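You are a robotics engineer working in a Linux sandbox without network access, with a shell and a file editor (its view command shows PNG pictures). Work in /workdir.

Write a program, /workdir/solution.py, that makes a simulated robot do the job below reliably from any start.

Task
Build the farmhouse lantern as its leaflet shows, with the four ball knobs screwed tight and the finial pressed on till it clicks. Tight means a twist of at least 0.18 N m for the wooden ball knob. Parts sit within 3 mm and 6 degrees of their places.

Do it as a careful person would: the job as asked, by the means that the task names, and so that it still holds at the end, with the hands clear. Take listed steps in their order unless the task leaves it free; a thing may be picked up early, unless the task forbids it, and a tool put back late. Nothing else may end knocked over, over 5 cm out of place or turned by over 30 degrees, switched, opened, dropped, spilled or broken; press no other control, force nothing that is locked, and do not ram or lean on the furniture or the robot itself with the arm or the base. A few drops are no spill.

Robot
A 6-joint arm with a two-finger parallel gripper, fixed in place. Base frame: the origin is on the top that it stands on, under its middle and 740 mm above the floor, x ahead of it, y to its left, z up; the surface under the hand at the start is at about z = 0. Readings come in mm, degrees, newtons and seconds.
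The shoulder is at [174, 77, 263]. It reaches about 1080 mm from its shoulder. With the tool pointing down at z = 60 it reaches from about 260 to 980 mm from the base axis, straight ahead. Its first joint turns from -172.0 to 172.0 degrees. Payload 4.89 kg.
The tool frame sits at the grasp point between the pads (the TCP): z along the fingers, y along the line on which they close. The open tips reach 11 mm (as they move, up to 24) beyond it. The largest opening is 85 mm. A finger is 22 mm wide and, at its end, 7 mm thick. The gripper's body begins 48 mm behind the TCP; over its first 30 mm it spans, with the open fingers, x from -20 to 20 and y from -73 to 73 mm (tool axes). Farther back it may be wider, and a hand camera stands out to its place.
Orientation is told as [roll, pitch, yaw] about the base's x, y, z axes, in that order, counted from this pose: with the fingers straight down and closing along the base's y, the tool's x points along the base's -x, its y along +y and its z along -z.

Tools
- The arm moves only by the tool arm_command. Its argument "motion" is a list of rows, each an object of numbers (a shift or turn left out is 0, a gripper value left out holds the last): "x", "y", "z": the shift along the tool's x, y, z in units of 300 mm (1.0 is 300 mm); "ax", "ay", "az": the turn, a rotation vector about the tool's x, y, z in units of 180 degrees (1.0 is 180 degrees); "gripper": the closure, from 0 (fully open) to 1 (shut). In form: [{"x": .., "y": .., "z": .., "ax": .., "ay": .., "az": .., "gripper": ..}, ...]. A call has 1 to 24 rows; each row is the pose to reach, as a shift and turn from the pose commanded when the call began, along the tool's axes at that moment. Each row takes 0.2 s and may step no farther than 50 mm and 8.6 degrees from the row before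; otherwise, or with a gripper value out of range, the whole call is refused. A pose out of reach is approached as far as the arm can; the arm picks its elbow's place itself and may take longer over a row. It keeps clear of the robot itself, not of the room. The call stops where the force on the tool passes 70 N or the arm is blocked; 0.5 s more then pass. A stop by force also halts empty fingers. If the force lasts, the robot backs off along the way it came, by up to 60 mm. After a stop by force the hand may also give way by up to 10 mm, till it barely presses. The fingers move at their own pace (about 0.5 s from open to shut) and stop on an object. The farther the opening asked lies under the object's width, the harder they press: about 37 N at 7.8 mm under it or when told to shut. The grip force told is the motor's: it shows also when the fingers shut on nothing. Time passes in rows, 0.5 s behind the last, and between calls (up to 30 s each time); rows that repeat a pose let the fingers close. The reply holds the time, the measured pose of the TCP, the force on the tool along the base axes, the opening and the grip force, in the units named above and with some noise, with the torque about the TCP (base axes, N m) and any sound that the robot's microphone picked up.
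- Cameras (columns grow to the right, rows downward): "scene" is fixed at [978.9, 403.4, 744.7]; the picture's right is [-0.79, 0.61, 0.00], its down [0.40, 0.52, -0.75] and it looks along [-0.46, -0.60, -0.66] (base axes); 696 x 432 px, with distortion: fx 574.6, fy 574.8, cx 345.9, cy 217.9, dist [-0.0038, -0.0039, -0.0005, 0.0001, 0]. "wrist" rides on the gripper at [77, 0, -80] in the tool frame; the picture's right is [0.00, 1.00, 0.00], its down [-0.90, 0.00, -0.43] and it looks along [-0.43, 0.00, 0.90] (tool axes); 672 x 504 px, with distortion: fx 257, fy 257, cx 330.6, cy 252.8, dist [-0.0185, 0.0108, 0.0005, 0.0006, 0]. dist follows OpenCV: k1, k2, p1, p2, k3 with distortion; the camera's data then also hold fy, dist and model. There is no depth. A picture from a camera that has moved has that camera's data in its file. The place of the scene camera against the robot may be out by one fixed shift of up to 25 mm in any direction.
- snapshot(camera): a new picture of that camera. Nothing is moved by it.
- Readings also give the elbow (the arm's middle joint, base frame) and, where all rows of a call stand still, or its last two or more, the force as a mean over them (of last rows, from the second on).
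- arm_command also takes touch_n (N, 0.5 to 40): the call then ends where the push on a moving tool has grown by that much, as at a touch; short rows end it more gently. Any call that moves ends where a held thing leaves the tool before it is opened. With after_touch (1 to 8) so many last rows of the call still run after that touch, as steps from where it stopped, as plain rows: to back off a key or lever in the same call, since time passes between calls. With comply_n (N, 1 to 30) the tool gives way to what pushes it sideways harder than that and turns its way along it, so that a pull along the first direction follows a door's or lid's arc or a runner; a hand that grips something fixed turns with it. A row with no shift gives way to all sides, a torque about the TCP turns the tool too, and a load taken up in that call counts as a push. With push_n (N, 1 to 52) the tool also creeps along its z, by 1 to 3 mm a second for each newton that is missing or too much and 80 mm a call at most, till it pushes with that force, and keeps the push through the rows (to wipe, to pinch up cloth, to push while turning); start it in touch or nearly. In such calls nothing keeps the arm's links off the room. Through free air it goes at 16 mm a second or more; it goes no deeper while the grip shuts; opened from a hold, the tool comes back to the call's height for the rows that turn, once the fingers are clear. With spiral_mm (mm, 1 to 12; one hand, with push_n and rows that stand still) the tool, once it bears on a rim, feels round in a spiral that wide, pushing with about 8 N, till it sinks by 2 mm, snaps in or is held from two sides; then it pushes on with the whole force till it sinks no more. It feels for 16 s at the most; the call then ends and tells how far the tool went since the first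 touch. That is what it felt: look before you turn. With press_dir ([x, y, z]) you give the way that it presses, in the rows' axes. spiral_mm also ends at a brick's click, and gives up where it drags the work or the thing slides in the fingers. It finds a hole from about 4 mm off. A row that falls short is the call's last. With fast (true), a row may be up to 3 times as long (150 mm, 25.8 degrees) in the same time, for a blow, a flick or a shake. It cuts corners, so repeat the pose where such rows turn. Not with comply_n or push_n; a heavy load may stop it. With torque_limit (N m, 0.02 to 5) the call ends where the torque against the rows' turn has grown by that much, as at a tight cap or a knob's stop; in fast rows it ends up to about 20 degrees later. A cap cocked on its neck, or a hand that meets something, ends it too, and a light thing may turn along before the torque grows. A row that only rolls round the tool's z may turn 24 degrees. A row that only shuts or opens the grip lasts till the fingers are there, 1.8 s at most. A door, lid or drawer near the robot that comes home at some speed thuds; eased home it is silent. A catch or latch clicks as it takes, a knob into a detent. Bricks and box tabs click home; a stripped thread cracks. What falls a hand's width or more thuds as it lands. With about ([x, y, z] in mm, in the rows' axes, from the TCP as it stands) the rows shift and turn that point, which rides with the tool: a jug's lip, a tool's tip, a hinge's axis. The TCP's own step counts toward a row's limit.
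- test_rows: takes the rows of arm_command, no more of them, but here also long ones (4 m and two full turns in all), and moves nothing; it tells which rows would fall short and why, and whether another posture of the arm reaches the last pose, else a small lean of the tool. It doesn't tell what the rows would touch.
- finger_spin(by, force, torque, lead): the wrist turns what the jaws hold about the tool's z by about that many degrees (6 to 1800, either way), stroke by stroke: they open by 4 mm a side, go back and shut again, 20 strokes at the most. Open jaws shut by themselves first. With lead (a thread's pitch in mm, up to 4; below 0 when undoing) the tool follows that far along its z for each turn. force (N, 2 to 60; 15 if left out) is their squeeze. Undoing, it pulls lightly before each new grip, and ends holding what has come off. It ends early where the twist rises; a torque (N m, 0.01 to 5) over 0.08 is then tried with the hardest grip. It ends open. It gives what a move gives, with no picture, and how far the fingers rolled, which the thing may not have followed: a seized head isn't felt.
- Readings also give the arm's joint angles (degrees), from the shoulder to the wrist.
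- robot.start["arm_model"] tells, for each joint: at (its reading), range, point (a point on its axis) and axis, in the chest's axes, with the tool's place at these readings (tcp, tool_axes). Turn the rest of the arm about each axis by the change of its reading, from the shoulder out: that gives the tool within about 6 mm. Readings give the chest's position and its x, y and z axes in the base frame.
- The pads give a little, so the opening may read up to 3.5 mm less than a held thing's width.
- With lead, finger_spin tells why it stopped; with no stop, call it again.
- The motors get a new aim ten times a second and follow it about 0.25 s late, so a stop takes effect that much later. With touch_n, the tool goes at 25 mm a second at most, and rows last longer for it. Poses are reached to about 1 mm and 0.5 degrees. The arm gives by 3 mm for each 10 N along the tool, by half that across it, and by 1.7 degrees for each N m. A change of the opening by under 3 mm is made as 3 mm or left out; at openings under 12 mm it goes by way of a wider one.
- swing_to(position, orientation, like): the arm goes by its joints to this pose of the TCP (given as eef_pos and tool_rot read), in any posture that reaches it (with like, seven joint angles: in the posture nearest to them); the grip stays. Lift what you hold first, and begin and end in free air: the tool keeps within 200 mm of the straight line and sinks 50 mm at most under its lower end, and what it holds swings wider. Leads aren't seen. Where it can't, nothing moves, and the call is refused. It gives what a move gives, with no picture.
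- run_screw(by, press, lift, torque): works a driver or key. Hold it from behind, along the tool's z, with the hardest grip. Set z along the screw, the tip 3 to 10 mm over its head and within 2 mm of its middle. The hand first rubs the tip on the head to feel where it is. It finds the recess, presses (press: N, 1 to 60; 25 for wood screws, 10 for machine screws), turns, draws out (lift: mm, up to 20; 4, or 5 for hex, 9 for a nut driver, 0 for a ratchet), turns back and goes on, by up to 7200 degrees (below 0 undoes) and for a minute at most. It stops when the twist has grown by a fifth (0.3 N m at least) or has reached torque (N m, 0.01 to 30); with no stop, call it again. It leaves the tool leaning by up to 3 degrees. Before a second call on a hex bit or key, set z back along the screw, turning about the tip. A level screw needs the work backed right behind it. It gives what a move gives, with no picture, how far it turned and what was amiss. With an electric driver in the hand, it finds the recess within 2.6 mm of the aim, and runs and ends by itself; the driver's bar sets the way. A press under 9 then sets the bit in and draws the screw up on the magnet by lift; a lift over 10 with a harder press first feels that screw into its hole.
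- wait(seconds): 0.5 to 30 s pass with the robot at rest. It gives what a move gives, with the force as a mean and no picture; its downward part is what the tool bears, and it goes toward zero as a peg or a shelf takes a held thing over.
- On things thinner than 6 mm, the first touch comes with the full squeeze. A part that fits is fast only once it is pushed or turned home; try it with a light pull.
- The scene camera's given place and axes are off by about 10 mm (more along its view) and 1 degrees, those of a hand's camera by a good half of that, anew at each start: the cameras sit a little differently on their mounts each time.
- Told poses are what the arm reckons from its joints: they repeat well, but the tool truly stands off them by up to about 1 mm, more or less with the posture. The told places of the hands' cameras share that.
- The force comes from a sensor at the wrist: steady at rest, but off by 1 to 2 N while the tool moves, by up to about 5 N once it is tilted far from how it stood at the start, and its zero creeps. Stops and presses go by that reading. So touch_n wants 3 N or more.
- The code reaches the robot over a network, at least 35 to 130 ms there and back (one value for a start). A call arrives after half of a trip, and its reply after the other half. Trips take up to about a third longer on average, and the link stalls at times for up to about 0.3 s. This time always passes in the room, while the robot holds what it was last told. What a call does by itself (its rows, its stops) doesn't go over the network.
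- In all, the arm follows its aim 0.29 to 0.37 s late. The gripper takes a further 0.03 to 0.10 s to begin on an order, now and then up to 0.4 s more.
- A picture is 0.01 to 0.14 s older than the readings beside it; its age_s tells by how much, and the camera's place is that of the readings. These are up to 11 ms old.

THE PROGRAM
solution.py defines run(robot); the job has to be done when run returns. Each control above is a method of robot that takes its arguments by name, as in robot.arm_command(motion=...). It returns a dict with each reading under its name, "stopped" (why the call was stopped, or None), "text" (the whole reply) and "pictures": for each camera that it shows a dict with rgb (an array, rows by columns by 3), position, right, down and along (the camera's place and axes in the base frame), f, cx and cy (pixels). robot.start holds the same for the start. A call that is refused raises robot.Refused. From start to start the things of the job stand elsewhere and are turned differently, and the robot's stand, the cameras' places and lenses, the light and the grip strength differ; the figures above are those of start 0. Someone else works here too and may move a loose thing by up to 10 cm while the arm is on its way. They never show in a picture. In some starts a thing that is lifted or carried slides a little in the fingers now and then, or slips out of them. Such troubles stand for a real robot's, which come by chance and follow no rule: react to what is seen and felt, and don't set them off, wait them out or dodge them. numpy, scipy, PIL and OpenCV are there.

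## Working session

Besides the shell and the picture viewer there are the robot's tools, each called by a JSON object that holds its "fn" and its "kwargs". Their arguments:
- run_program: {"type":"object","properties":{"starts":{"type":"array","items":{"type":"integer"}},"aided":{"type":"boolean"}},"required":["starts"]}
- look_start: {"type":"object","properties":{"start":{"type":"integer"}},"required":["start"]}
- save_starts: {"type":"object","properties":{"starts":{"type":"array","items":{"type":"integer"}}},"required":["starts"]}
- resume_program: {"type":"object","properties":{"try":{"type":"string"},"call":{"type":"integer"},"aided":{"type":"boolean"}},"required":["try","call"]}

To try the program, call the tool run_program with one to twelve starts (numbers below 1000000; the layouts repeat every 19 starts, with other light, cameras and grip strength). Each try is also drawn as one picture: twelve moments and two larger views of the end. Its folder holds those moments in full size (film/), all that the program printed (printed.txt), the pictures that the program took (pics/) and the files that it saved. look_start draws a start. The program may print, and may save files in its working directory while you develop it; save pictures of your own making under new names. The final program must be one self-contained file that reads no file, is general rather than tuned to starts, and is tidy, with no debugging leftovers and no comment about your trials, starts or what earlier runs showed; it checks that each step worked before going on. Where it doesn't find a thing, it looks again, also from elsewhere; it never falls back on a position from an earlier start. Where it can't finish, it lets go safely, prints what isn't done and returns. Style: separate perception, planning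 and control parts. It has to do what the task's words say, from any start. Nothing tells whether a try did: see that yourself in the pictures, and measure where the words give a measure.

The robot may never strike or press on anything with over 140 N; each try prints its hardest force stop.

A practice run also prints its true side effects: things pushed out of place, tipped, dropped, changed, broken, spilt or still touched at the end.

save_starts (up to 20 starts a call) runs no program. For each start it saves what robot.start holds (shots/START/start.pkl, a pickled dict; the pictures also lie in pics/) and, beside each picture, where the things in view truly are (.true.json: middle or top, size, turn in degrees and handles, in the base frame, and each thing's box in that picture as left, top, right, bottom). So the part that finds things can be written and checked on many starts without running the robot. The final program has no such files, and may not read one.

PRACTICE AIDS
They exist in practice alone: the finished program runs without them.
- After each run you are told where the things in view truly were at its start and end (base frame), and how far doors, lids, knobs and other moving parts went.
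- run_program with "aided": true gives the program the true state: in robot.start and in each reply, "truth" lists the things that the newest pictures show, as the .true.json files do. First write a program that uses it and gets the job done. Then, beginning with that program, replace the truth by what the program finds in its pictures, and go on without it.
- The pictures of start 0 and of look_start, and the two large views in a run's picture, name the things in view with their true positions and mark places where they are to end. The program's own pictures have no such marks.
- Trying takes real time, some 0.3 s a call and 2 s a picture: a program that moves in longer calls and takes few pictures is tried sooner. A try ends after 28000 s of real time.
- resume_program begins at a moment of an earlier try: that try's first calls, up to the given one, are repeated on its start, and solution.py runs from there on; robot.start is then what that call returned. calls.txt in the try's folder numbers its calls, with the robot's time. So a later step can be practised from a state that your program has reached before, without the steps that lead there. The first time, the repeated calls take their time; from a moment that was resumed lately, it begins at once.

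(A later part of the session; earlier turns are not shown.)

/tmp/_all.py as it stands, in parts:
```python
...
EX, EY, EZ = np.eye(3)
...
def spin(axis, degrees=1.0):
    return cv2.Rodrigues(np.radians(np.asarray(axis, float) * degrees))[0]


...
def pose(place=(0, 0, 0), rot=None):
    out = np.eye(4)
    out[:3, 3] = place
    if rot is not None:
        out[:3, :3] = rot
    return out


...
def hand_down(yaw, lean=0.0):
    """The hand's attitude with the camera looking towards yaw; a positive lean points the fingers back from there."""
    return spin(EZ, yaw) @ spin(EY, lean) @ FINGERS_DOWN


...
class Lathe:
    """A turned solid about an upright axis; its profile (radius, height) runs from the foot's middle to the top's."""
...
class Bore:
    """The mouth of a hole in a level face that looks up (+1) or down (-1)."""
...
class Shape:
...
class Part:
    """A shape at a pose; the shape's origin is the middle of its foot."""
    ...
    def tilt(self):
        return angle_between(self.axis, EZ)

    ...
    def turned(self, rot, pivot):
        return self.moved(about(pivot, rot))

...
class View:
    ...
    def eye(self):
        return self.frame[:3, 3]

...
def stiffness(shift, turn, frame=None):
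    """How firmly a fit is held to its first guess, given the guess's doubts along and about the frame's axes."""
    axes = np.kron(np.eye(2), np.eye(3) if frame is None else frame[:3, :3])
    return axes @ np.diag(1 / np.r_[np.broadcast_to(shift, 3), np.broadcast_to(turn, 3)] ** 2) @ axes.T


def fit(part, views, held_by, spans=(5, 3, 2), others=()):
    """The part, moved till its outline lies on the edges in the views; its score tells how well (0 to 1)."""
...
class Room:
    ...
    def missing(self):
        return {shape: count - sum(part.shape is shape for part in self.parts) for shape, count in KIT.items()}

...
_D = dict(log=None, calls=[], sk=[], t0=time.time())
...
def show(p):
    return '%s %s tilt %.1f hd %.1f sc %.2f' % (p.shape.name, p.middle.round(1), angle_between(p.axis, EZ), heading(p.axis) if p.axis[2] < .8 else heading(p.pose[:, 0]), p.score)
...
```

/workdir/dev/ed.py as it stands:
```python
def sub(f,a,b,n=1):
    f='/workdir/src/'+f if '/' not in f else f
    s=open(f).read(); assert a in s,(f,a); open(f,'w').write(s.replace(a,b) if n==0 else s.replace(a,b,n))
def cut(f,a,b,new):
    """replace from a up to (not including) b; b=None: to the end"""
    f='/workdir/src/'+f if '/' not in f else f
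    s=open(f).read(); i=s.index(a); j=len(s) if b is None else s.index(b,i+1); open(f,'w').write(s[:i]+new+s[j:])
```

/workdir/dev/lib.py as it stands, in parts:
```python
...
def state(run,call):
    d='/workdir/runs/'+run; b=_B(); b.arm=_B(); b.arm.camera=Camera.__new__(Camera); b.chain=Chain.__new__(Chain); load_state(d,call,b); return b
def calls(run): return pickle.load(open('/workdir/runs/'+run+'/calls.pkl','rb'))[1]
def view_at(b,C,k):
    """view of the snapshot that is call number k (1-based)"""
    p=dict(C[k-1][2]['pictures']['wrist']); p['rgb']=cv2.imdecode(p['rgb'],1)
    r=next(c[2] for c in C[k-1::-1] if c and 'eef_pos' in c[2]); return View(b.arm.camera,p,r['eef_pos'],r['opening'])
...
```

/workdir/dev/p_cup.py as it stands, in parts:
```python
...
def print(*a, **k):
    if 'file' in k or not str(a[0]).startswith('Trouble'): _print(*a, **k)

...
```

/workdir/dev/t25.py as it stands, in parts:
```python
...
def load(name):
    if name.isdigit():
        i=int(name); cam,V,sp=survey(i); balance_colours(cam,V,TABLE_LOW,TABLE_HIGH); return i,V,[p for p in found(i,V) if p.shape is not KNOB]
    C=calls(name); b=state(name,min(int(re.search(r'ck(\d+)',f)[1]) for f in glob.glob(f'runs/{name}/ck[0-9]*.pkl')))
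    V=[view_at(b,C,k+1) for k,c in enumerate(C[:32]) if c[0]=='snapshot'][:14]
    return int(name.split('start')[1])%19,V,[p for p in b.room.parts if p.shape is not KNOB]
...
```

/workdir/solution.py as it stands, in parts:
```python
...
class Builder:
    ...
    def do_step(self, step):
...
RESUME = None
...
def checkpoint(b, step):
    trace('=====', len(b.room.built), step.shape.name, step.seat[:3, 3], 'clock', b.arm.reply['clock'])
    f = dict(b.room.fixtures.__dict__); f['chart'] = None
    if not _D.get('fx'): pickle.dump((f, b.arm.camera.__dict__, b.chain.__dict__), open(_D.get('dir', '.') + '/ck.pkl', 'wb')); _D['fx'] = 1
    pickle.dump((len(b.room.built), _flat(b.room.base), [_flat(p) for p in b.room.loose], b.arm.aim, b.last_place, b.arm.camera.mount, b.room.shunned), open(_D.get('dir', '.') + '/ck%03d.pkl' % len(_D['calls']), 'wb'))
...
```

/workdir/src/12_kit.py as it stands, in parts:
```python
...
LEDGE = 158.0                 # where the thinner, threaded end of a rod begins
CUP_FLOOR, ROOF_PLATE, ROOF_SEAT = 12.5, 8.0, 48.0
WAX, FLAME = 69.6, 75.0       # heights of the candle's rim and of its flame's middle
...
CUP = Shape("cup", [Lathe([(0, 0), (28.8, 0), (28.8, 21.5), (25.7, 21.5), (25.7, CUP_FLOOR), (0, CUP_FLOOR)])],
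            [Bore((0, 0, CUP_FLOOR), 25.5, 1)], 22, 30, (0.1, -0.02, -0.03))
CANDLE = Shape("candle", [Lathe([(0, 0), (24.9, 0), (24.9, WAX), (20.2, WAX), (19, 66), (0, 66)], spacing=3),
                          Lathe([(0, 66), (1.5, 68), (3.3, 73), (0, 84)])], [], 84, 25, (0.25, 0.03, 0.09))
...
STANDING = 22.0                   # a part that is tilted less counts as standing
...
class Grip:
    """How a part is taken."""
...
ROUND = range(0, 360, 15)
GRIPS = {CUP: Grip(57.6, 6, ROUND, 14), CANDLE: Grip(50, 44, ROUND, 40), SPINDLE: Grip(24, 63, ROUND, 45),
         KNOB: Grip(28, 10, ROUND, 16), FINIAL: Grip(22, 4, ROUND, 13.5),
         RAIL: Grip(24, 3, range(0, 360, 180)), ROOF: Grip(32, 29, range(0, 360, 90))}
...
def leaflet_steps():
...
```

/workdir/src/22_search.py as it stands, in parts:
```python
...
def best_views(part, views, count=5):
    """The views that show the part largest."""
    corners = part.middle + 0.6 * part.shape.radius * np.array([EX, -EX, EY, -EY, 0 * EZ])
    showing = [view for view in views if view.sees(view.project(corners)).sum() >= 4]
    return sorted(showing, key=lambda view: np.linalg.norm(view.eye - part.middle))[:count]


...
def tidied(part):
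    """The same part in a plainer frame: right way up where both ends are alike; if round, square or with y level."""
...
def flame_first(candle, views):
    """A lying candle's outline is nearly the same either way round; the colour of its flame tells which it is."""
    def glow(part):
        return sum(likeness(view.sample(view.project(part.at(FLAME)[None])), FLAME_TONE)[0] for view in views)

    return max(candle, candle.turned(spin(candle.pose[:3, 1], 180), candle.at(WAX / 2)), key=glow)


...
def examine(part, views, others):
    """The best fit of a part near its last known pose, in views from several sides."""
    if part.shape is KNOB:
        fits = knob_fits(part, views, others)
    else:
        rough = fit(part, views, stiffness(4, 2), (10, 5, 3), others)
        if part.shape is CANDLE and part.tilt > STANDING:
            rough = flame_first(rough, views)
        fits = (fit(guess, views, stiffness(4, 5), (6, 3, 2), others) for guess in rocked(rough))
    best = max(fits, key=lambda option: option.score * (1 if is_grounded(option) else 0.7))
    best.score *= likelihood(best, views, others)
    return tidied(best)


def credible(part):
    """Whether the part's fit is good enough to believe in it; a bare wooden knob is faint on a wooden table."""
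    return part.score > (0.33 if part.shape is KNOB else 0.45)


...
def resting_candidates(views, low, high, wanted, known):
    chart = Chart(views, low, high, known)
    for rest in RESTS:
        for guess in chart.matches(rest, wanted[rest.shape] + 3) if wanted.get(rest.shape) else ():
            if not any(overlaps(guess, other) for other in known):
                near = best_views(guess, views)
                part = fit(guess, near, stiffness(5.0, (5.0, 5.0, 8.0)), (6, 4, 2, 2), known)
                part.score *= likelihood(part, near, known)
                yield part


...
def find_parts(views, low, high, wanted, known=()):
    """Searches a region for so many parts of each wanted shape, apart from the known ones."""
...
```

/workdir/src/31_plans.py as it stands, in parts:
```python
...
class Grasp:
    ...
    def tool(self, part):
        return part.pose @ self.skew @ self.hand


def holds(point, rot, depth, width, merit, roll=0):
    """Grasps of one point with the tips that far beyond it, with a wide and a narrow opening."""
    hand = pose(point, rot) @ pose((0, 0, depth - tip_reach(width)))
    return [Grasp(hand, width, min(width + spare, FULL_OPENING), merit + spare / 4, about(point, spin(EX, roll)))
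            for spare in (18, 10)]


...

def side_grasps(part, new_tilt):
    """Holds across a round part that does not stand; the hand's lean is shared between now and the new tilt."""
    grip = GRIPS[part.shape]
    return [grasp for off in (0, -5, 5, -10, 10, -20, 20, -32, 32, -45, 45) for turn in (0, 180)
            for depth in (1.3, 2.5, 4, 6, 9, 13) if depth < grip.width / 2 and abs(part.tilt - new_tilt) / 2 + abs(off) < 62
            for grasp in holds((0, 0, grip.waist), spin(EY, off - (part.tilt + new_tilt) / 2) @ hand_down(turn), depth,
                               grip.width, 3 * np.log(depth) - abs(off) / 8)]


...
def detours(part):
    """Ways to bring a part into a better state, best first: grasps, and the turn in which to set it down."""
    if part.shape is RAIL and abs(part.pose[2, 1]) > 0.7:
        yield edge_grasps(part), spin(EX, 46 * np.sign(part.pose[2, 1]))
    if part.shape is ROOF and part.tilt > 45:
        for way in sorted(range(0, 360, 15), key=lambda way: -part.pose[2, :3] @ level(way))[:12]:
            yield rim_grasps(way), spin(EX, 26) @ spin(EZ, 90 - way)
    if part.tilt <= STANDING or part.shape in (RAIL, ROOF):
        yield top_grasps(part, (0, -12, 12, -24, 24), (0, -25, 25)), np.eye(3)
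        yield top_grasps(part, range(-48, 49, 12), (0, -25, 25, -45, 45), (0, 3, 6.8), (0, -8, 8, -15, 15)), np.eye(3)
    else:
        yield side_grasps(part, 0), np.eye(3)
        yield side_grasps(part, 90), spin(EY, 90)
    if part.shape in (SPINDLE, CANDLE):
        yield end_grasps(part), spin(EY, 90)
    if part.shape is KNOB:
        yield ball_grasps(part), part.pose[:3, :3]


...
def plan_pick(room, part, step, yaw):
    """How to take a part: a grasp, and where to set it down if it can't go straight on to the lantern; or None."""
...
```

View /workdir/v/a.png

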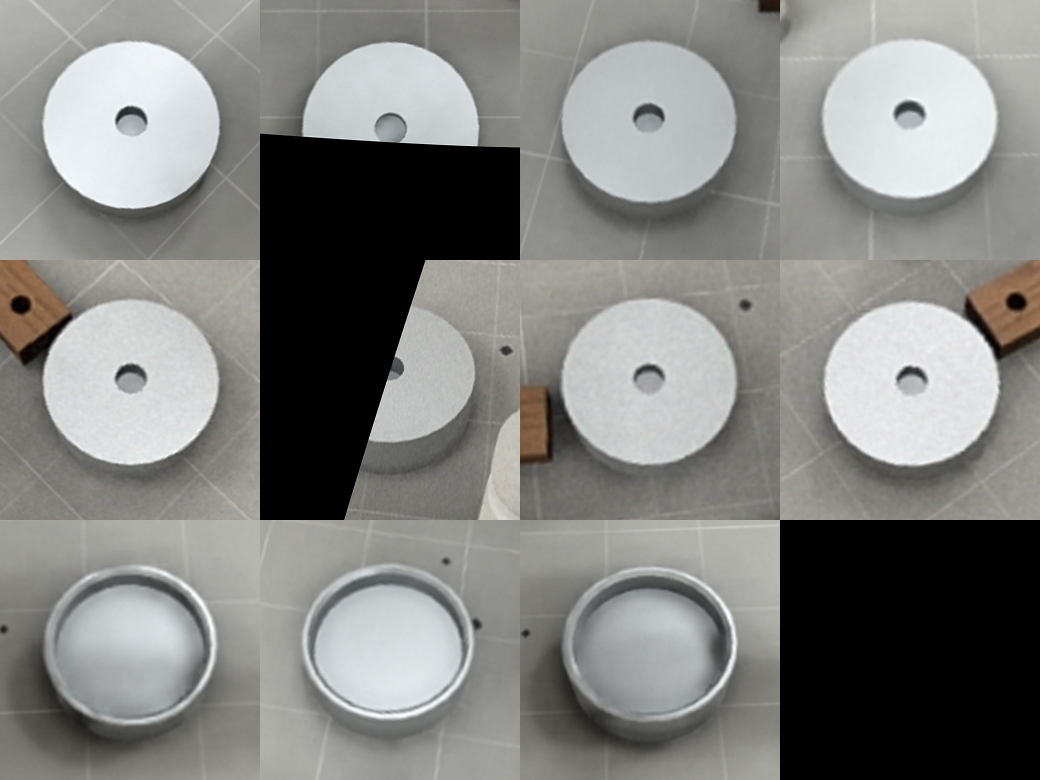

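```bash
cd /workdir; sed -n '/^class Bore/,/^class Part/p' src/11_solids.py; sed -n '/^def likeness/,/^def examine/p' src/2*.py | head -5; grep -n "^def \|^class " src/22_search.py; sed -n '/^def flame_first/,/^$/p;/^def rocked/,/^$/p;/^def likelihood/,/^$/p;/^def is_grounded/,/^$/p;/^def fit_held/,/^$/p' src/22_search.py; grep -n "180" src/11_solids.py src/22_search.py
```

```text
class Bore:
    """The mouth of a hole in a level face that looks up (+1) or down (-1)."""

    def __init__(self, place, radius, facing):
        angles = np.linspace(0, 2 * np.pi, 20, endpoint=False)
        out = np.c_[np.cos(angles), np.sin(angles), 0 * angles]
        self.place, self.facing = np.array(place, float), facing
        self.points, self.tangents = self.place + radius * out, np.cross(EZ, out)

    def edges(self, eye):
        count = len(self.points) if unit(eye - self.place)[2] * self.facing > 0.25 else 0
        return self.points[:count], self.tangents[:count]


def likeness(tones, tone):
    return np.nan_to_num(np.exp(-0.5 * (((tones - tone) / (0.35, 0.07, 0.07)) ** 2).sum(-1)))


@dataclass(eq=False)
class Shape:
    name: str
    solids: list
    bores: list
    height: float
    radius: float
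    tone: tuple               # as View.tones gives it
    contrast: float = 0.04    # an edge of this strength counts half

    def surface(self):
        return np.vstack([solid.surface(4.0) for solid in self.solids])

    def resembles(self, tones):
        return likeness(tones, self.tone)

    def distance(self, points):
        return np.min([solid.distance(points) for solid in self.solids], axis=0)

    def edges(self, eye):
        points, tangents = zip(*(piece.edges(eye) for piece in self.solids + self.bores))
        return np.vstack(points), np.vstack(tangents)


class Assembly(Shape):
    """Parts that are joined, taken as one shape."""

    def __init__(self, parts):
        self.surface = np.vstack([part.surface for part in parts])
        super().__init__("assembly", parts, [], self.surface[:, 2].max(), parts[0].shape.radius, parts[0].shape.tone)

    def resembles(self, tones):
        return 1.0

    def distance(self, points):
        return np.min([part.distance(points, 1.0) for part in self.solids], axis=0)

    def edges(self, eye):
        return tuple(array[::1 + len(self.solids) // 5] for array in super().edges(eye))


@dataclass(eq=False)
class Part:
3:class Chart:
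85:class Cloud:
126:def balance_colours(camera, views, low, high):
138:def best_views(part, views, count=5):
145:def colour_match(part, views, others=()):
158:def shadow_depth(knob, views):
169:def likelihood(part, views, others):
175:def overlaps(first, second):
181:def tidied(part):
192:def rocked(part):
201:def knob_fits(knob, views, others):
211:def flame_first(candle, views):
219:def is_grounded(part):
223:def examine(part, views, others):
237:def credible(part):
242:def fit_stray(guess, views, others):
260:def resting_candidates(views, low, high, wanted, known):
271:def stray_candidates(views, low, high, wanted, known):
280:def find_parts(views, low, high, wanted, known=()):
294:def find_base(base, steps, views, others):
313:def fit_held_knob(knob, view):
322:def fit_held(part, view):
336:def find_pin(pin, view, others):
343:def find_threaded(seat, rises, views, others):
def likelihood(part, views, others):
    """How well a part's colour, and a knob's shadow, bear out its outline (0 to 1)."""
    shadow = np.clip(0.6 + 2.5 * shadow_depth(part, views), 0.6, 1) if part.shape is KNOB else 1
    return shadow * colour_match(part, views, others) ** 0.25

def rocked(part):
    """Ways in which a roughly fitted part may truly lie, flat or rocked by the mat's edge."""
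    along = level(heading(part.pose[:3, 0] if abs(part.pose[2, 0]) < 0.7 else part.axis))
    rocks = [spin(np.cross(EZ, way), side * np.degrees(9 / np.ptp(part.surface @ way)))
             for way in (along, np.cross(EZ, along)) for side in (-1, 1)]
    pivot = np.array([*part.middle[:2], 15.0])
    return [part.turned(rock, pivot).moved(pose(lift * EZ)) for rock in [np.eye(3)] + rocks for lift in (0, -4, 4)]

def flame_first(candle, views):
    """A lying candle's outline is nearly the same either way round; the colour of its flame tells which it is."""
    def glow(part):
        return sum(likeness(view.sample(view.project(part.at(FLAME)[None])), FLAME_TONE)[0] for view in views)

def is_grounded(part):
    return FLOORS[0] - 4 < part.surface[:, 2].min() < FLOORS[1] + (7 if part.shape is BASE else 3)

def fit_held_knob(knob, view):
    """A knob's outline does not show how it has swung in the hand, and its grain must not pass for that outline."""
    bold = Part(replace(KNOB, contrast=0.05), view.tool @ knob.pose)
    doubts = stiffness((3, 1, 1.5), (0.7, 0.3, 0.7), view.tool)
    fits = (fit(bold.moved(pose(view.tool[:3, :3] @ (x, 0, z))), [view], doubts) for x in (0, -3, 3) for z in (0, 4, 8))
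    best = max(fits, key=lambda option: option.score - 0.01 * np.linalg.norm(option.middle - bold.middle))
    return Part(KNOB, best.pose, best.score)

def fit_held(part, view):
    """A part in the hand (given in the tool's frame) as a view shows it; it may have slid or swung between the pads."""
    if part.shape is KNOB:
        return fit_held_knob(part, view)
    doubts = stiffness((3, 1, 1.5), (0.7, 3, 0.7), view.tool)
    best = fit(part.moved(view.tool), [view], doubts, (14, 7, 4, 2, 2))
    if best.score < 0.6:
        pads = (0, 0, tip_reach(view.opening) - 8)
        for swing, sink in itertools.product((0, -9, 9, -18, 18), (0, 6)):
            other = fit(part.turned(spin(EY, swing), pads).moved(view.tool @ pose(sink * EZ)), [view], doubts, (14, 7, 4, 2, 2))
            best = other if other.score > best.score + 0.05 else best
    return best

src/22_search.py:184:        part = Part(part.shape, part.pose @ pose((0, 0, part.shape.height), spin(EX, 180)), part.score)
src/22_search.py:205:        for roll in (0, 90, 132, 180):
src/22_search.py:206:            for yaw in range(0, 360, 30 if roll % 180 else 360):
src/22_search.py:216:    return max(candle, candle.turned(spin(candle.pose[:3, 1], 180), candle.at(WAX / 2)), key=glow)
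src/22_search.py:248:        rolls = range(0, 180, 30) if guess.shape is RAIL else (0, -8, 8)
```

```bash
cd /workdir; export OMP_NUM_THREADS=1 OPENBLAS_NUM_THREADS=1; cat > /tmp/e4.py <<'E'
exec(open('/workdir/dev/ed.py').read())
sub('12_kit.py','''            [Bore((0, 0, CUP_FLOOR), 25.5, 1)], 22, 30, (0.1, -0.02, -0.03))
''','''            [Bore((0, 0, CUP_FLOOR), 25.5, 1), Bore((0, 0, 0), CUP_HOLE, -1)], 22, 30, (0.1, -0.02, -0.03))
''')
sub('12_kit.py','CUP_FLOOR, ROOF_PLATE, ROOF_SEAT = 12.5, 8.0, 48.0','CUP_FLOOR, CUP_HOLE, ROOF_PLATE, ROOF_SEAT = 12.5, 5.2, 8.0, 48.0')
sub('12_kit.py','CUP: Grip(57.6, 6, ROUND, 14)','CUP: Grip(57.6, 6, ROUND, 11)')
sub('22_search.py','def is_grounded(part):','''def right_way_up(cup, views):
    """A cup's outline is nearly the same either way up; the hole in its foot shows when it is upside down."""
    hole = Shape("hole", [Lathe([(0, 0), (CUP_HOLE, 0), (CUP_HOLE, 0.2), (0, 0.2)], spacing=1.5)], [], 0.2, CUP_HOLE, CUP.tone)
    upright, upturned = sorted((cup, cup.turned(spin(cup.pose[:3, 0], 180), cup.middle)), key=lambda option: option.tilt)
    seen = fit(Part(hole, upturned.pose), views, stiffness(2, 0.5), (4, 2, 2))
    _D.setdefault("hole", []).append(seen.score)  #D
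    return upturned if seen.score > 0.55 else upright


def is_grounded(part):''')
sub('22_search.py','''            rough = flame_first(rough, views)
''','''            rough = flame_first(rough, views)
        if part.shape is CUP and abs(part.tilt - 90) > 45:
            rough = right_way_up(rough, views)
''')
sub('22_search.py','''                part = fit(guess, near, stiffness(5.0, (5.0, 5.0, 8.0)), (6, 4, 2, 2), known)
''','''                part = fit(guess, near, stiffness(5.0, (5.0, 5.0, 8.0)), (6, 4, 2, 2), known)
                if part.shape is CUP:
                    part = fit(right_way_up(part, near), near, stiffness(3, 3), (3, 2), known)
''')
sub('31_plans.py','''def side_grasps(part, new_tilt):
    """Holds across a round part that does not stand; the hand's lean is shared between now and the new tilt."""
    grip = GRIPS[part.shape]''','''def side_grasps(part, new_tilt, way=0):
    """Holds across a round part that does not stand; the hand's lean is shared between now and the new tilt."""
    grip, side = GRIPS[part.shape], spin(EZ, way)''')
sub('31_plans.py','''holds((0, 0, grip.waist), spin(EY, off - (part.tilt + new_tilt) / 2) @ hand_down(turn), depth,
                               grip.width,''','''holds((0, 0, grip.waist), side @ spin(EY, off - (part.tilt + new_tilt) / 2) @ hand_down(turn),
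                               depth, grip.width,''')
sub('31_plans.py','''    else:
        yield side_grasps(part, 0), np.eye(3)
''','''    elif part.tilt > 180 - STANDING:
        for way in range(0, 360, 30):
            yield side_grasps(part, 90, way), spin(EY, 90) @ spin(EZ, -way)
    else:
        yield side_grasps(part, 0), np.eye(3)
''')
E
python /tmp/e4.py; cat > dev/t65.py <<'E'
exec(open('/workdir/dev/lib.py').read())
steps=leaflet_steps()
for run,c in (('036_start3',(545,-345,20)),('036_start8',(516,-342,20))):
    b=state(run,29); C=calls(run); room=b.room; room.loose=[p for p in room.loose if p.shape is not CUP]
    K=[k+1 for k,x in enumerate(C) if x[0]=='snapshot' and k>60][:24]
    for i in range(0,24,4):
        V=[view_at(b,C,k) for k in K[i:i+4]]; _D['hole']=[]
        F=find_parts(V,np.array(c[:2])-150,np.array(c[:2])+150,room.missing(),room.parts)
        print(run,K[i],[show(p) for p in F],np.round(_D['hole'],2),[show(examine(p,V[:2],room.parts)) for p in F])
        if F and credible(F[0]): cup=F[0]
    plan=plan_pick(room,cup,steps[0],0); print(plan and (plan[0].merit,plan[0].tool(cup)[:3,2],show(plan[1])))
    if plan:
        cup=tidied(plan[1]); plan=plan_pick(room,cup,steps[0],0); print(plan and (plan[0].merit,plan[0].tool(cup)[:3,2],show(plan[1])))
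out=[]
for d in sorted(glob.glob('/workdir/runs/03[0-6]_start*')):
    run=d[14:]
    if not os.path.exists(d+'/ck029.pkl'): continue
    b=state(run,29); C=calls(run); cup=[p for p in b.room.loose if p.shape is CUP][0]; _D['hole']=[]
    K=[k+1 for k,x in enumerate(C[:36]) if x[0]=='snapshot']
    V=[view_at(b,C,k) for k in K]
    right_way_up(cup,best_views(cup,V[:14])); right_way_up(cup,V[14:16]); out.append(_D['hole'])
print(np.array(out).T)
E
python dev/t65.py
```

```text
036_start3 64 ['cup [ 545.  -345.5   20.4] tilt 179.2 hd -85.0 sc 0.44'] [0.7  0.06] ['cup [ 545.2 -345.3   19.9] tilt 179.0 hd 45.9 sc 0.78']
036_start3 76 ['cup [ 545.  -345.6   19.7] tilt 179.6 hd 128.2 sc 0.73'] [0.85] ['cup [ 544.8 -345.4   19.4] tilt 179.0 hd 156.3 sc 0.72']
036_start3 88 ['cup [ 545.1 -345.8   19.6] tilt 179.8 hd -11.4 sc 0.74'] [0.86] ['cup [ 545.1 -345.8   19.5] tilt 179.5 hd 88.3 sc 0.69']
036_start3 100 ['cup [ 545.  -345.5   19.8] tilt 179.7 hd 102.3 sc 0.73'] [0.82] ['cup [ 545.  -345.4   19.7] tilt 178.5 hd 112.1 sc 0.74']
036_start3 112 [] [0.19] []
036_start3 124 ['cup [ 544.9 -345.9   19.7] tilt 179.8 hd -60.7 sc 0.73'] [0.77 0.1 ] ['cup [ 544.3 -342.6   21.8] tilt 179.3 hd 167.1 sc 0.59']
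(np.float64(8.45138712080243), array([ 0.39,  0.66, -0.64]), 'cup [ 725.5 -245.5   37.8] tilt 90.0 hd -120.0 sc 0.00')
(np.float64(15.915538862289132), array([ 0.35,  0.61, -0.71]), 'cup [ 750.5 -220.5   20. ] tilt 0.0 hd -90.0 sc 0.00')
036_start8 64 ['cup [ 516.1 -342.9   20. ] tilt 179.4 hd -112.3 sc 0.78'] [0.87] ['cup [ 516.1 -342.8   20.5] tilt 179.0 hd -79.1 sc 0.80']
036_start8 76 ['cup [ 516.2 -342.7   20.3] tilt 178.9 hd -97.7 sc 0.78'] [0.83] ['cup [ 516.2 -342.7   20.4] tilt 178.6 hd -114.0 sc 0.80']
036_start8 88 [] [] []
036_start8 100 ['cup [ 516.1 -343.2   20.3] tilt 179.2 hd -119.1 sc 0.68'] [0.78] ['cup [ 516.2 -342.6   21.2] tilt 179.2 hd -93.6 sc 0.73']
036_start8 112 [] [] []
036_start8 124 ['cup [ 516.2 -342.6   19.8] tilt 179.6 hd -77.2 sc 0.76'] [0.88] ['cup [ 516.1 -342.5   19.8] tilt 179.3 hd 117.5 sc 0.78']
(np.float64(14.191405207645852), array([ 0.48,  0.43, -0.77]), 'cup [ 551.5 -421.5   37.8] tilt 90.0 hd 180.0 sc 0.00')
(np.float64(15.248872195622464), array([ 0.71, -0.  , -0.71]), 'cup [ 501.5 -421.5   20. ] tilt 0.0 hd 180.0 sc 0.00')Traceback (most recent call last):
  File "/workdir/dev/t65.py", line 18, in <module>
    b=state(run,29); C=calls(run); cup=[p for p in b.room.loose if p.shape is CUP][0]; _D['hole']=[]
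                       ~~~~~^^^^^
  File "<string>", line 52, in calls
FileNotFoundError: [Errno 2] No such file or directory: '/workdir/runs/034_start10/calls.pkl'
```

```bash
cd /workdir; export OMP_NUM_THREADS=1 OPENBLAS_NUM_THREADS=1; python - <<'E'
s=open('dev/t65.py').read()
s=s[:s.index('for run,c in')]+s[s.index('out=[]'):]
s=s.replace("d+'/ck029.pkl')","d+'/ck029.pkl') or not os.path.exists(d+'/calls.pkl')").replace('03[0-6]_','0[23]?_').replace("    b=state(run,29);","    try: b=state(run,29)\n    except Exception: continue\n   ").replace("print(np.array(out).T)","out=np.array(out);print(len(out),np.sort(out,0)[-8:].T)")
open('dev/t66.py','w').write(s)
E
python dev/t66.py
```

```text
101 [[0.03 0.03 0.03 0.03 0.03 0.03 0.04 0.05]
 [0.05 0.05 0.05 0.05 0.06 0.06 0.06 0.06]]
```

```bash
cd /workdir; sed -i 's/seen.score > 0.55 else upright/seen.score > 0.4 else upright/; /_D.setdefault("hole"/d' src/22_search.py; cat dev/build.py; ls runs/036_start3 runs/036_start8 | grep ck | tr '\n' ' '; cat > dev/p_multi.py <<'E'

# ---- resumes whichever of these moments the robot stands at, and stops after so many steps ----
_M = [('036_start3', 142, 2), ('036_start8', 133, 2), ('035_start0', 887, 15), ('035_start8', 946, 15), ('035_start5', 758, 15), ('035_start11', 872, 14), ('035_start6', 452, 10)]
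_run2 = run
def run(robot):
    global RESUME
    def gap(m): return np.linalg.norm(pickle.load(open('/workdir/runs/%s/ck%03d.pkl' % m[:2], 'rb'))[3][:3, 3] - robot.start['eef_pos'])
    m = min(_M, key=gap); RESUME = ('/workdir/runs/' + m[0], m[1]); print(m, gap(m))
    def bld(self):
        for step in leaflet_steps()[len(self.room.built):m[2]]:
            checkpoint(self, step); self.do_step(step)
    Builder.build = bld
    _run2(robot)
E
python dev/build.py dev/p_multi.py; grep -n "resume(builder)" solution.py
```

```text
import glob,sys,re
src=''.join(open(f).read() for f in sorted(glob.glob('/workdir/src/*.py')))
if 'final' in sys.argv: src=''.join(l for l in src.splitlines(True) if not l.rstrip().endswith('#D'))
else: src+=open('/workdir/dev/debug.py').read()+''.join(open(f).read() if f.endswith('.py') else 'RESUME = (%r, %d)\n'%('/workdir/runs/'+f.split(':')[0],int(f.split(':')[1])) for f in sys.argv[1:])
compile(src,'solution.py','exec'); open('/workdir/solution.py','w').write(src); print(len(src.splitlines()),'lines')
ck.pkl ck029.pkl ck130.pkl ck328.pkl ck.pkl ck029.pkl ck121.pkl ck318.pkl 2414 lines
2337:    resume(builder)  #D
```

```bash
cd /workdir; sed -i "s/('036_start3', 142, 2), ('036_start8', 133, 2)/('036_start3', 130, 2), ('036_start8', 121, 2)/" dev/p_multi.py; python dev/build.py dev/p_multi.py
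```

```text
2414 lines
```

{"fn": "resume_program", "kwargs": {"try": "036_start3", "call": 130, "aided": true}}

```text
start 3: the program ran to its end; ended at 317 s after 106 calls; force stops 0; side effects: none; picture: runs/037_start3/film.png
truly, at the start (base frame, mm): slate lantern base middle [456.0, -186.0, 98.0], turned -93.0 degrees; candle cup middle [495.0, -402.0, 20.0], turned -73.0 degrees; flameless candle middle [384.0, -410.0, 51.0], turned -180.0 degrees; lantern rail middle [274.0, -113.0, 7.0], turned -4.0 degrees; lantern rail middle [613.0, -228.0, 16.0], turned -93.0 degrees; lantern rail middle [263.0, -195.0, 16.0], turned -143.0 degrees; lantern rail middle [602.0, -34.0, 7.0], turned 176.0 degrees; white spindle middle [319.0, -417.0, 49.0], turned 8.0 degrees; white spindle middle [603.0, -395.0, 49.0], turned 69.0 degrees; white spindle middle [137.0, -299.0, 49.0], turned 129.0 degrees; white spindle middle [632.0, -461.0, 49.0], turned -17.0 degrees; lantern rail middle [244.0, -284.0, 16.0], turned -180.0 degrees; lantern rail middle [418.0, -316.0, 16.0], turned 11.0 degrees; lantern rail middle [244.0, -341.0, 16.0], turned 179.0 degrees; lantern rail middle [689.0, -374.0, 16.0], turned -85.0 degrees; lantern roof middle [52.0, -421.0, 37.0], turned -157.0 degrees
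truly, at the end (base frame, mm): slate lantern base middle [456.0, -186.0, 98.0], turned -93.0 degrees; candle cup middle [456.0, -186.0, 42.0], turned 45.0 degrees; flameless candle middle [456.0, -186.0, 85.0], turned 177.0 degrees; lantern rail middle [274.0, -113.0, 7.0], turned -4.0 degrees; lantern rail middle [613.0, -228.0, 16.0], turned -93.0 degrees; lantern rail middle [263.0, -195.0, 16.0], turned -143.0 degrees; lantern rail middle [602.0, -34.0, 7.0], turned 176.0 degrees; white spindle middle [319.0, -417.0, 49.0], turned 8.0 degrees; white spindle middle [603.0, -395.0, 49.0], turned 69.0 degrees; white spindle middle [137.0, -299.0, 49.0], turned 129.0 degrees; white spindle middle [632.0, -461.0, 49.0], turned -17.0 degrees; lantern rail middle [244.0, -284.0, 16.0], turned -180.0 degrees; lantern rail middle [418.0, -316.0, 16.0], turned 11.0 degrees; lantern rail middle [244.0, -341.0, 16.0], turned 179.0 degrees; lantern rail middle [689.0, -374.0, 16.0], turned -85.0 degrees; lantern roof middle [52.0, -421.0, 37.0], turned -157.0 degrees
('036_start3', 130, 2) 0.5253639496835854
The lantern is built.
```

{"fn": "resume_program", "kwargs": {"try": "036_start8", "call": 121, "aided": true}}

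```text
start 8: the program ran to its end; ended at 303 s after 110 calls; force stops 0; side effects: none; picture: runs/038_start8/film.png
truly, at the start (base frame, mm): slate lantern base middle [434.0, -116.0, 95.0], turned -74.0 degrees; candle cup middle [475.0, -410.0, 20.0], turned -180.0 degrees; flameless candle middle [382.0, -431.0, 51.0], turned 51.0 degrees; lantern rail middle [252.0, -132.0, 16.0], turned 77.0 degrees; lantern rail middle [764.0, -146.0, 16.0], turned 107.0 degrees; lantern rail middle [245.0, -227.0, 16.0], turned -179.0 degrees; lantern rail middle [694.0, -143.0, 16.0], turned -97.0 degrees; white spindle middle [314.0, -400.0, 49.0], turned -98.0 degrees; white spindle middle [473.0, -283.0, 49.0], turned -175.0 degrees; white spindle middle [230.0, -395.0, 49.0], turned -151.0 degrees; white spindle middle [354.0, -307.0, 49.0], turned 123.0 degrees; lantern rail middle [245.0, -284.0, 16.0], turned -180.0 degrees; lantern rail middle [615.0, -284.0, 16.0], turned 176.0 degrees; lantern rail middle [245.0, -341.0, 16.0], turned 179.0 degrees; lantern rail middle [615.0, -341.0, 16.0], turned 175.0 degrees; lantern roof middle [23.0, -363.0, 37.0], turned -4.0 degrees
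truly, at the end (base frame, mm): slate lantern base middle [434.0, -116.0, 95.0], turned -74.0 degrees; candle cup middle [434.0, -121.0, 39.0], turned 124.0 degrees; flameless candle middle [434.0, -117.0, 82.0], turned 66.0 degrees; lantern rail middle [252.0, -132.0, 16.0], turned 77.0 degrees; lantern rail middle [764.0, -146.0, 16.0], turned 107.0 degrees; lantern rail middle [245.0, -227.0, 16.0], turned -179.0 degrees; lantern rail middle [694.0, -143.0, 16.0], turned -97.0 degrees; white spindle middle [314.0, -400.0, 49.0], turned -98.0 degrees; white spindle middle [472.0, -282.0, 49.0], turned -176.0 degrees; white spindle middle [230.0, -395.0, 49.0], turned -151.0 degrees; white spindle middle [354.0, -307.0, 49.0], turned 123.0 degrees; lantern rail middle [245.0, -284.0, 16.0], turned -180.0 degrees; lantern rail middle [615.0, -284.0, 16.0], turned 176.0 degrees; lantern rail middle [245.0, -341.0, 16.0], turned 179.0 degrees; lantern rail middle [616.0, -341.0, 16.0], turned 175.0 degrees; lantern roof middle [23.0, -363.0, 37.0], turned -4.0 degrees
('036_start8', 121, 2) 0.25699922990098395
The lantern is built.
```

{"fn": "resume_program", "kwargs": {"try": "035_start8", "call": 946, "aided": true}}

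```text
start 8: the program ran to its end; ended at 1306 s after 66 calls; force stops 0; side effects: none; picture: runs/039_start8/film.png
truly, at the start (base frame, mm): slate lantern base middle [434.0, -116.0, 95.0], turned -74.0 degrees; candle cup middle [475.0, -410.0, 20.0], turned -180.0 degrees; flameless candle middle [382.0, -431.0, 51.0], turned 51.0 degrees; lantern rail middle [252.0, -132.0, 16.0], turned 77.0 degrees; lantern rail middle [764.0, -146.0, 16.0], turned 107.0 degrees; lantern rail middle [245.0, -227.0, 16.0], turned -179.0 degrees; lantern rail middle [694.0, -143.0, 16.0], turned -97.0 degrees; white spindle middle [314.0, -400.0, 49.0], turned -98.0 degrees; white spindle middle [473.0, -283.0, 49.0], turned -175.0 degrees; white spindle middle [230.0, -395.0, 49.0], turned -151.0 degrees; white spindle middle [354.0, -307.0, 49.0], turned 123.0 degrees; lantern rail middle [245.0, -284.0, 16.0], turned -180.0 degrees; lantern rail middle [615.0, -284.0, 16.0], turned 176.0 degrees; lantern rail middle [245.0, -341.0, 16.0], turned 179.0 degrees; lantern rail middle [615.0, -341.0, 16.0], turned 175.0 degrees; lantern roof middle [23.0, -363.0, 37.0], turned -4.0 degrees
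truly, at the end (base frame, mm): slate lantern base middle [434.0, -116.0, 95.0], turned -75.0 degrees; candle cup middle [434.0, -121.0, 39.0], turned 151.0 degrees; flameless candle middle [435.0, -117.0, 82.0], turned -15.0 degrees; lantern rail middle [447.0, -159.0, 160.0], turned 15.0 degrees; lantern rail middle [483.0, -99.0, 142.0], turned 105.0 degrees; lantern rail middle [421.0, -64.0, 153.0], turned -165.0 degrees; lantern rail middle [447.0, -168.0, 39.0], turned -165.0 degrees; white spindle middle [496.0, -150.0, 99.0], turned 20.0 degrees; white spindle middle [469.0, -55.0, 91.0], turned 123.0 degrees; lantern rail middle [421.0, -72.0, 32.0], turned -165.0 degrees; lantern rail middle [386.0, -132.0, 50.0], turned 105.0 degrees; lantern rail middle [482.0, -106.0, 48.0], turned 106.0 degrees; lantern roof middle [434.0, -108.0, 191.0], turned 16.0 degrees; wooden ball knob middle [623.0, -170.0, 24.0], turned 120.0 degrees; wooden ball knob middle [657.0, -236.0, 24.0], turned -92.0 degrees; wooden ball knob middle [833.0, -450.0, 24.0], turned 30.0 degrees
('035_start8', 946, 15) 0.4322639551350803
The lantern is built.
```

{"fn": "resume_program", "kwargs": {"try": "035_start5", "call": 758, "aided": true}}

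```text
start 5: the program ran to its end; ended at 1200 s after 89 calls; force stops 0; side effects: none; picture: runs/040_start5/film.png
truly, at the start (base frame, mm): slate lantern base middle [429.0, -255.0, 98.0], turned -180.0 degrees; candle cup middle [685.0, -431.0, 20.0], turned -88.0 degrees; flameless candle middle [406.0, -425.0, 51.0], turned 149.0 degrees; lantern rail middle [261.0, -116.0, 13.0], turned 18.0 degrees; lantern rail middle [592.0, -51.0, 7.0], turned -85.0 degrees; lantern rail middle [244.0, -227.0, 16.0], turned -179.0 degrees; lantern rail middle [711.0, -48.0, 7.0], turned 36.0 degrees; white spindle middle [290.0, -401.0, 49.0], turned 5.0 degrees; white spindle middle [527.0, -401.0, 49.0], turned 164.0 degrees; white spindle middle [225.0, -330.0, 49.0], turned -55.0 degrees; white spindle middle [588.0, -459.0, 49.0], turned 86.0 degrees; lantern rail middle [244.0, -284.0, 16.0], turned -180.0 degrees; lantern rail middle [614.0, -283.0, 16.0], turned 176.0 degrees; lantern rail middle [169.0, -388.0, 16.0], turned -87.0 degrees; lantern rail middle [614.0, -340.0, 16.0], turned 175.0 degrees; lantern roof middle [-13.0, -360.0, 36.0], turned 113.0 degrees
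truly, at the end (base frame, mm): slate lantern base middle [429.0, -255.0, 98.0], turned -180.0 degrees; candle cup middle [429.0, -255.0, 42.0], turned -88.0 degrees; flameless candle middle [429.0, -255.0, 85.0], turned -99.0 degrees; lantern rail middle [429.0, -305.0, 160.0], turned -1.0 degrees; lantern rail middle [379.0, -255.0, 52.0], turned -89.0 degrees; lantern rail middle [379.0, -254.0, 146.0], turned -90.0 degrees; lantern rail middle [479.0, -255.0, 52.0], turned 90.0 degrees; white spindle middle [479.0, -305.0, 99.0], turned 5.0 degrees; white spindle middle [379.0, -205.0, 99.0], turned 164.0 degrees; white spindle middle [479.0, -205.0, 99.0], turned 86.0 degrees; lantern rail middle [479.0, -255.0, 146.0], turned 90.0 degrees; lantern rail middle [429.0, -205.0, 38.0], turned -180.0 degrees; lantern rail middle [429.0, -204.0, 160.0], turned 0.0 degrees; lantern rail middle [429.0, -305.0, 38.0], turned 180.0 degrees; lantern roof middle [429.0, -255.0, 195.0], turned 90.0 degrees; wooden ball knob middle [781.0, -198.0, 24.0], turned 158.0 degrees
('035_start5', 758, 15) 0.13683055464259145
The lantern is built.
```

{"fn": "resume_program", "kwargs": {"try": "035_start11", "call": 872, "aided": true}}

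```text
start 11: the program ran to its end; ended at 1579 s after 133 calls; force stops 0; side effects: none; picture: runs/041_start11/film.png
truly, at the start (base frame, mm): slate lantern base middle [380.0, -250.0, 98.0], turned -179.0 degrees; candle cup middle [453.0, -444.0, 20.0], turned 95.0 degrees; flameless candle middle [317.0, -421.0, 51.0], turned 137.0 degrees; lantern rail middle [268.0, -83.0, 12.0], turned 128.0 degrees; lantern rail middle [542.0, -177.0, 16.0], turned 24.0 degrees; lantern rail middle [173.0, -118.0, 15.0], turned -91.0 degrees; lantern rail middle [721.0, -139.0, 16.0], turned -107.0 degrees; white spindle middle [448.0, -359.0, 49.0], turned 165.0 degrees; white spindle middle [392.0, -402.0, 49.0], turned -76.0 degrees; white spindle middle [100.0, -515.0, 12.0], turned -1.0 degrees; white spindle middle [583.0, -412.0, 49.0], turned -179.0 degrees; lantern rail middle [196.0, -282.0, 16.0], turned -179.0 degrees; lantern rail middle [566.0, -276.0, 16.0], turned 177.0 degrees; lantern rail middle [197.0, -463.0, 16.0], turned -178.0 degrees; lantern rail middle [567.0, -333.0, 16.0], turned 176.0 degrees; lantern roof middle [43.0, -330.0, 37.0], turned -178.0 degrees
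truly, at the end (base frame, mm): slate lantern base middle [380.0, -250.0, 98.0], turned -179.0 degrees; candle cup middle [381.0, -251.0, 42.0], turned 111.0 degrees; flameless candle middle [381.0, -251.0, 85.0], turned 64.0 degrees; lantern rail middle [330.0, -251.0, 146.0], turned 91.0 degrees; lantern rail middle [380.0, -201.0, 38.0], turned 1.0 degrees; lantern rail middle [381.0, -301.0, 160.0], turned -179.0 degrees; lantern rail middle [430.0, -250.0, 52.0], turned -89.0 degrees; white spindle middle [330.0, -301.0, 99.0], turned 156.0 degrees; white spindle middle [430.0, -200.0, 99.0], turned -75.0 degrees; white spindle middle [430.0, -300.0, 99.0], turned -18.0 degrees; white spindle middle [330.0, -201.0, 99.0], turned 140.0 degrees; lantern rail middle [381.0, -301.0, 38.0], turned -179.0 degrees; lantern rail middle [431.0, -250.0, 146.0], turned 91.0 degrees; lantern rail middle [331.0, -252.0, 52.0], turned -89.0 degrees; lantern rail middle [380.0, -201.0, 160.0], turned -179.0 degrees; lantern roof middle [43.0, -330.0, 37.0], turned -178.0 degrees
('035_start11', 872, 14) 0.45034489836504055
Trouble with part 14: the rail does not stay as it is set down.
The lantern is built.
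```

```bash
cd /workdir; grep -E "TROUBLE|plan |tow|examine|look about|test|touch_n" runs/041_start11/log.txt | cut -c1-230 | head -40; echo; grep -E "TROUBLE|plan |tow|examine|look about|test|gripped|down" runs/039_start8/log.txt runs/040_start5/log.txt | cut -c16-200
```

```text
[878] examine rail [ 173.5 -119.1   14.1] tilt 7.2 hd 88.9 sc 0.84 -> rail [ 173.3 -119.    15. ] tilt 7.3 hd 88.9 sc 0.78 2
[878] tow True rail [ 173.3 -119.    15. ] tilt 7.3 hd 88.9 sc 0.78 [184.17 -64.08  40.79] [-0.68 -0.39 -0.62] [86.6 50.   0. ] rail [232.  -59.3   7. ] tilt 0.0 hd 54.7 sc 0.00
[879] test would fall short: row 16 (row 16: the arm would meet the robot's body; short by 19.0 mm and 0.0 degrees; another posture of the arm reaches the last pose) [270.77 -14.08  40.79]
[885] examine rail [ 173.3 -119.    15. ] tilt 7.3 hd 88.9 sc 0.78 -> rail [ 172.9 -119.1   14. ] tilt 7.0 hd 88.7 sc 0.79 2
[885] tow True rail [ 172.9 -119.1   14. ] tilt 7.0 hd 88.7 sc 0.79 [183.94 -64.18  40.79] [-0.68 -0.39 -0.62] [86.6 50.   0. ] rail [231.7 -59.4   7. ] tilt 0.0 hd 54.6 sc 0.00
[886] test would fall short: row 21 (row 21: the arm would meet the robot's body; short by 19.0 mm and 0.0 degrees; another posture of the arm reaches the last pose) [270.55 -14.18  40.79]
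[892] examine rail [ 172.9 -119.1   14. ] tilt 7.0 hd 88.7 sc 0.79 -> rail [ 173.  -118.9   14.3] tilt 7.1 hd 88.8 sc 0.81 2
[892] tow True rail [ 173.  -118.9   14.3] tilt 7.1 hd 88.8 sc 0.81 [184.56 -65.76  40.79] [-0.74 -0.27 -0.62] [93.97 34.2   0.  ] rail [235.6 -72.3   7. ] tilt 0.0 hd 49.5 sc 0.00
[893] test would fall short: row 15 (row 15: the arm would meet the robot's body; short by 15.0 mm and 0.0 degrees; another posture of the arm reaches the last pose) [278.53 -31.56  40.79]
[899] examine rail [ 173.  -118.9   14.3] tilt 7.1 hd 88.8 sc 0.81 -> rail [ 173.  -119.    14.6] tilt 7.3 hd 88.9 sc 0.79 2
[899] tow True rail [ 173.  -119.    14.6] tilt 7.3 hd 88.9 sc 0.79 [184.48 -65.83  40.79] [-0.74 -0.27 -0.62] [93.97 34.2   0.  ] rail [235.6 -72.4   7. ] tilt 0.0 hd 49.5 sc 0.00
[900] test would fall short: row 20 (row 20: the arm would meet the robot's body; short by 15.0 mm and 0.0 degrees; another posture of the arm reaches the last pose) [278.45 -31.62  40.79]
[906] examine rail [ 173.  -119.    14.6] tilt 7.3 hd 88.9 sc 0.79 -> rail [ 172.9 -119.    14.3] tilt 7.2 hd 88.8 sc 0.79 2
[906] tow True rail [ 172.9 -119.    14.3] tilt 7.2 hd 88.8 sc 0.79 [184.54 -71.16  40.79] [-0.74  0.27 -0.62] [86.6 50.   0. ] rail [231.7 -59.2   7. ] tilt 0.0 hd 54.6 sc 0.00
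[907] test would fall short: row 13 (row 13: the arm would meet the robot's body; short by 15.0 mm and 0.0 degrees; another posture of the arm reaches the last pose) [271.14 -21.16  40.79]
[907] TROUBLE the rail does not stay as it is set down
[928] examine rail [ 172.9 -119.    14.3] tilt 7.2 hd 88.8 sc 0.79 -> rail [ 173.  -119.    14.4] tilt 7.2 hd 88.8 sc 0.80 2
[928] tow True rail [ 173.  -119.    14.4] tilt 7.2 hd 88.8 sc 0.80 [178.92 -70.06  42.44] [-0.56  0.32 -0.77] [93.97 34.2   0.  ] rail [235.6 -72.3   7. ] tilt 0.0 hd 49.5 sc 0.00
[929] test would fall short: row 12 (row 12: the arm would meet the robot's body; short by 41.0 mm and 0.0 degrees; another posture of the arm reaches the last pose) [272.89 -35.85  42.44]
[935] examine rail [ 173.  -119.    14.4] tilt 7.2 hd 88.8 sc 0.80 -> rail [ 172.9 -119.1   14.2] tilt 7.1 hd 88.8 sc 0.79 2
[935] tow True rail [ 172.9 -119.1   14.2] tilt 7.1 hd 88.8 sc 0.79 [182.85 -62.34  40.79] [-0.68 -0.39 -0.62] [86.6 50.   0. ] rail [231.7 -59.4   7. ] tilt 0.0 hd 54.6 sc 0.00
[940] rows 15 None {'touch_n': 3} [183.2 -62.6  39.7] err [ 0.35 -0.26  3.91 -0.07 -0.03  0.01] F [-1.5, -0.9, -1.3] op 5.1 stopped in row 15: the force on the tool changed by as much as was asked; the commanded pose now lies on t
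[942] rows 22 None {'touch_n': 12} [258.8 -18.6  38.8] err [-0.61  0.   -0.2  -0.    0.   -0.  ] F [-2.0, -1.4, -2.3] op 5.1 None 
[943] rows 4 None {'touch_n': 12} [269.7 -12.5  39. ] err [-0.1  0.1  0.  -0.   0.  -0. ] F [-2.5, -1.5, -1.9] op 5.1 None 
[956] examine rail [231.7 -59.4   7. ] tilt 0.0 hd 54.6 sc 0.79 -> rail [230.2 -61.2   6.3] tilt 2.2 hd 56.5 sc 0.86 4
[956] look about [202.32 -89.24   0.  ] []
[962] examine rail [230.2 -61.2   6.3] tilt 2.2 hd 56.5 sc 0.86 -> rail [230.2 -61.1   6.9] tilt 0.4 hd 56.6 sc 0.80 2
[962] plan rail [230.2 -61.1   6.9] tilt 0.4 hd 56.6 sc 0.80 merit -2 lean 48 rail [ 628.2 -263.6   16. ] tilt 0.0 hd 60.0 sc 0.00
[967] rows 5 None {'touch_n': 5} [237.  -50.2  28. ] err [-0.38 -0.36  0.6   0.11  0.25 -0.04] F [-2.5, -1.3, -1.6] op 41.9 None 
[975] rows 7 None {'touch_n': 4} [ 634.1 -252.5   36.9] err [-0.35  0.24  3.7  -0.17  0.1   0.2 ] F [-2.5, -1.0, -0.2] op 24.0 stopped in row 7: the force on the tool changed by as much as was asked; the commanded pose now lies on
[983] examine rail [ 628.2 -263.6   16. ] tilt 0.0 hd 60.0 sc 1.00 -> rail [ 627.7 -263.9   15.8] tilt 0.3 hd 59.7 sc 0.89 2
[983] plan rail [ 627.7 -263.9   15.8] tilt 0.3 hd 59.7 sc 0.89 merit 14 lean 0 None
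[988] rows 5 None {'touch_n': 5} [ 628.1 -263.7   36.5] err [ 0.28  0.32 -0.07 -0.12  0.    0.11] F [0.2, -0.5, 0.3] op 42.9 None 
[998] rows 10 None {'touch_n': 5} [ 381.3 -301.1  180.6] err [ 0.31 -0.13  3.02  0.07  0.19 -0.09] F [0.4, -0.3, 1.4] op 24.0 stopped in row 10: the force on the tool changed by as much as was asked; the commanded pose now lies on

/log.txt:[952] examine roof [ 487.9 -299.9   34.2] tilt 141.9 hd 105.3 sc 0.74 -> roof [ 487.9 -299.7   34.6] tilt 141.7 hd 105.4 sc 0.83 2
/log.txt:[952] plan roof [ 487.9 -299.7   34.6] tilt 141.7 hd 105.4 sc 0.83 merit 2 lean 64 roof [ 476.5 -345.5   75.6] tilt 26.0 hd 48.1 sc 0.00
/log.txt:[960] gripped 0.66 7.9 [-0.03  0.08 -0.29]
/log.txt:[965] down [ 0.59  0.01 -1.41]
/log.txt:[973] examine roof [ 498.3 -345.5   37. ] tilt 0.0 hd 45.0 sc 1.00 -> roof [ 501.4 -346.2   31.6] tilt 3.8 hd 48.1 sc 0.25 2
/log.txt:[985] look about [ 498.35 -345.5     0.  ] ['roof [ 523.1 -337.6   36.6] tilt 0.3 hd 40.1 sc 0.75']
/log.txt:[994] examine roof [ 523.1 -337.6   36.6] tilt 0.3 hd 40.1 sc 0.75 -> roof [ 523.2 -337.5   36.6] tilt 0.3 hd 40.1 sc 0.77 3
/log.txt:[994] plan roof [ 523.2 -337.5   36.6] tilt 0.3 hd 40.1 sc 0.77 merit 14 lean 0 None
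/log.txt:[1001] gripped 0.67 31.9 [0.15 0.04 0.08]
/log.txt:[767] examine roof [ 404.5 -331.8   67.5] tilt 106.1 hd 61.8 sc 0.59 -> roof [ 404.3 -331.9   67.5] tilt 106.1 hd 61.8 sc 0.57 3
/log.txt:[767] plan roof [ 404.3 -331.9   67.5] tilt 106.1 hd 61.8 sc 0.57 merit 3 lean 34 roof [ 652.  -271.5   74.2] tilt 26.0 hd 92.6 sc 0.00
/log.txt:[775] gripped 0.46 8.0 [ 1.45  0.41 -1.19]
/log.txt:[780] down [-0.44 -0.5   5.  ]
/log.txt:[788] examine roof [ 670.6 -260.7   37. ] tilt 0.0 hd 90.0 sc 1.00 -> roof [ 664.2 -254.5   30.3] tilt 4.5 hd 91.3 sc 0.11 2
/log.txt:[800] examine knob [ 786.7 -351.9   23.4] tilt 0.0 hd 0.0 sc 0.67 -> knob [ 786.  -351.4   24.1] tilt 0.0 hd -0.0 sc 0.63 4
/log.txt:[800] examine knob [ 781.9 -198.4   21.8] tilt 0.0 hd -0.0 sc 0.74 -> knob [ 781.  -198.1   23.9] tilt 0.0 hd -0.0 sc 0.69 4
/log.txt:[800] look about [ 670.64 -260.74    0.  ] ['roof [ 666.4 -248.9   34.4] tilt 141.5 hd -9.4 sc 0.72']
/log.txt:[809] examine roof [ 666.4 -248.9   34.4] tilt 141.5 hd -9.4 sc 0.72 -> roof [ 666.4 -248.9   34.2] tilt 141.6 hd -9.3 sc 0.73 3
/log.txt:[809] plan roof [ 666.4 -248.9   34.2] tilt 141.6 hd -9.3 sc 0.73 merit 6 lean 58 roof [ 652.  -296.5   74.2] tilt 26.0 hd -152.6 sc 0.00
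/log.txt:[816] gripped 0.69 8.0 [ 0.    0.08 -0.3 ]
/log.txt:[821] down [ 0.47  0.   -3.38]
/log.txt:[829] examine roof [ 652. -275.   37.] tilt 0.0 hd -150.0 sc 1.00 -> roof [ 646.9 -272.8   36.3] tilt 0.3 hd -147.3 sc 0.69 2
/log.txt:[829] plan roof [ 646.9 -272.8   36.3] tilt 0.3 hd -147.3 sc 0.69 merit 14 lean 0 None
/log.txt:[836] gripped 0.67 31.9 [-0.37  0.12 -0.13]
```

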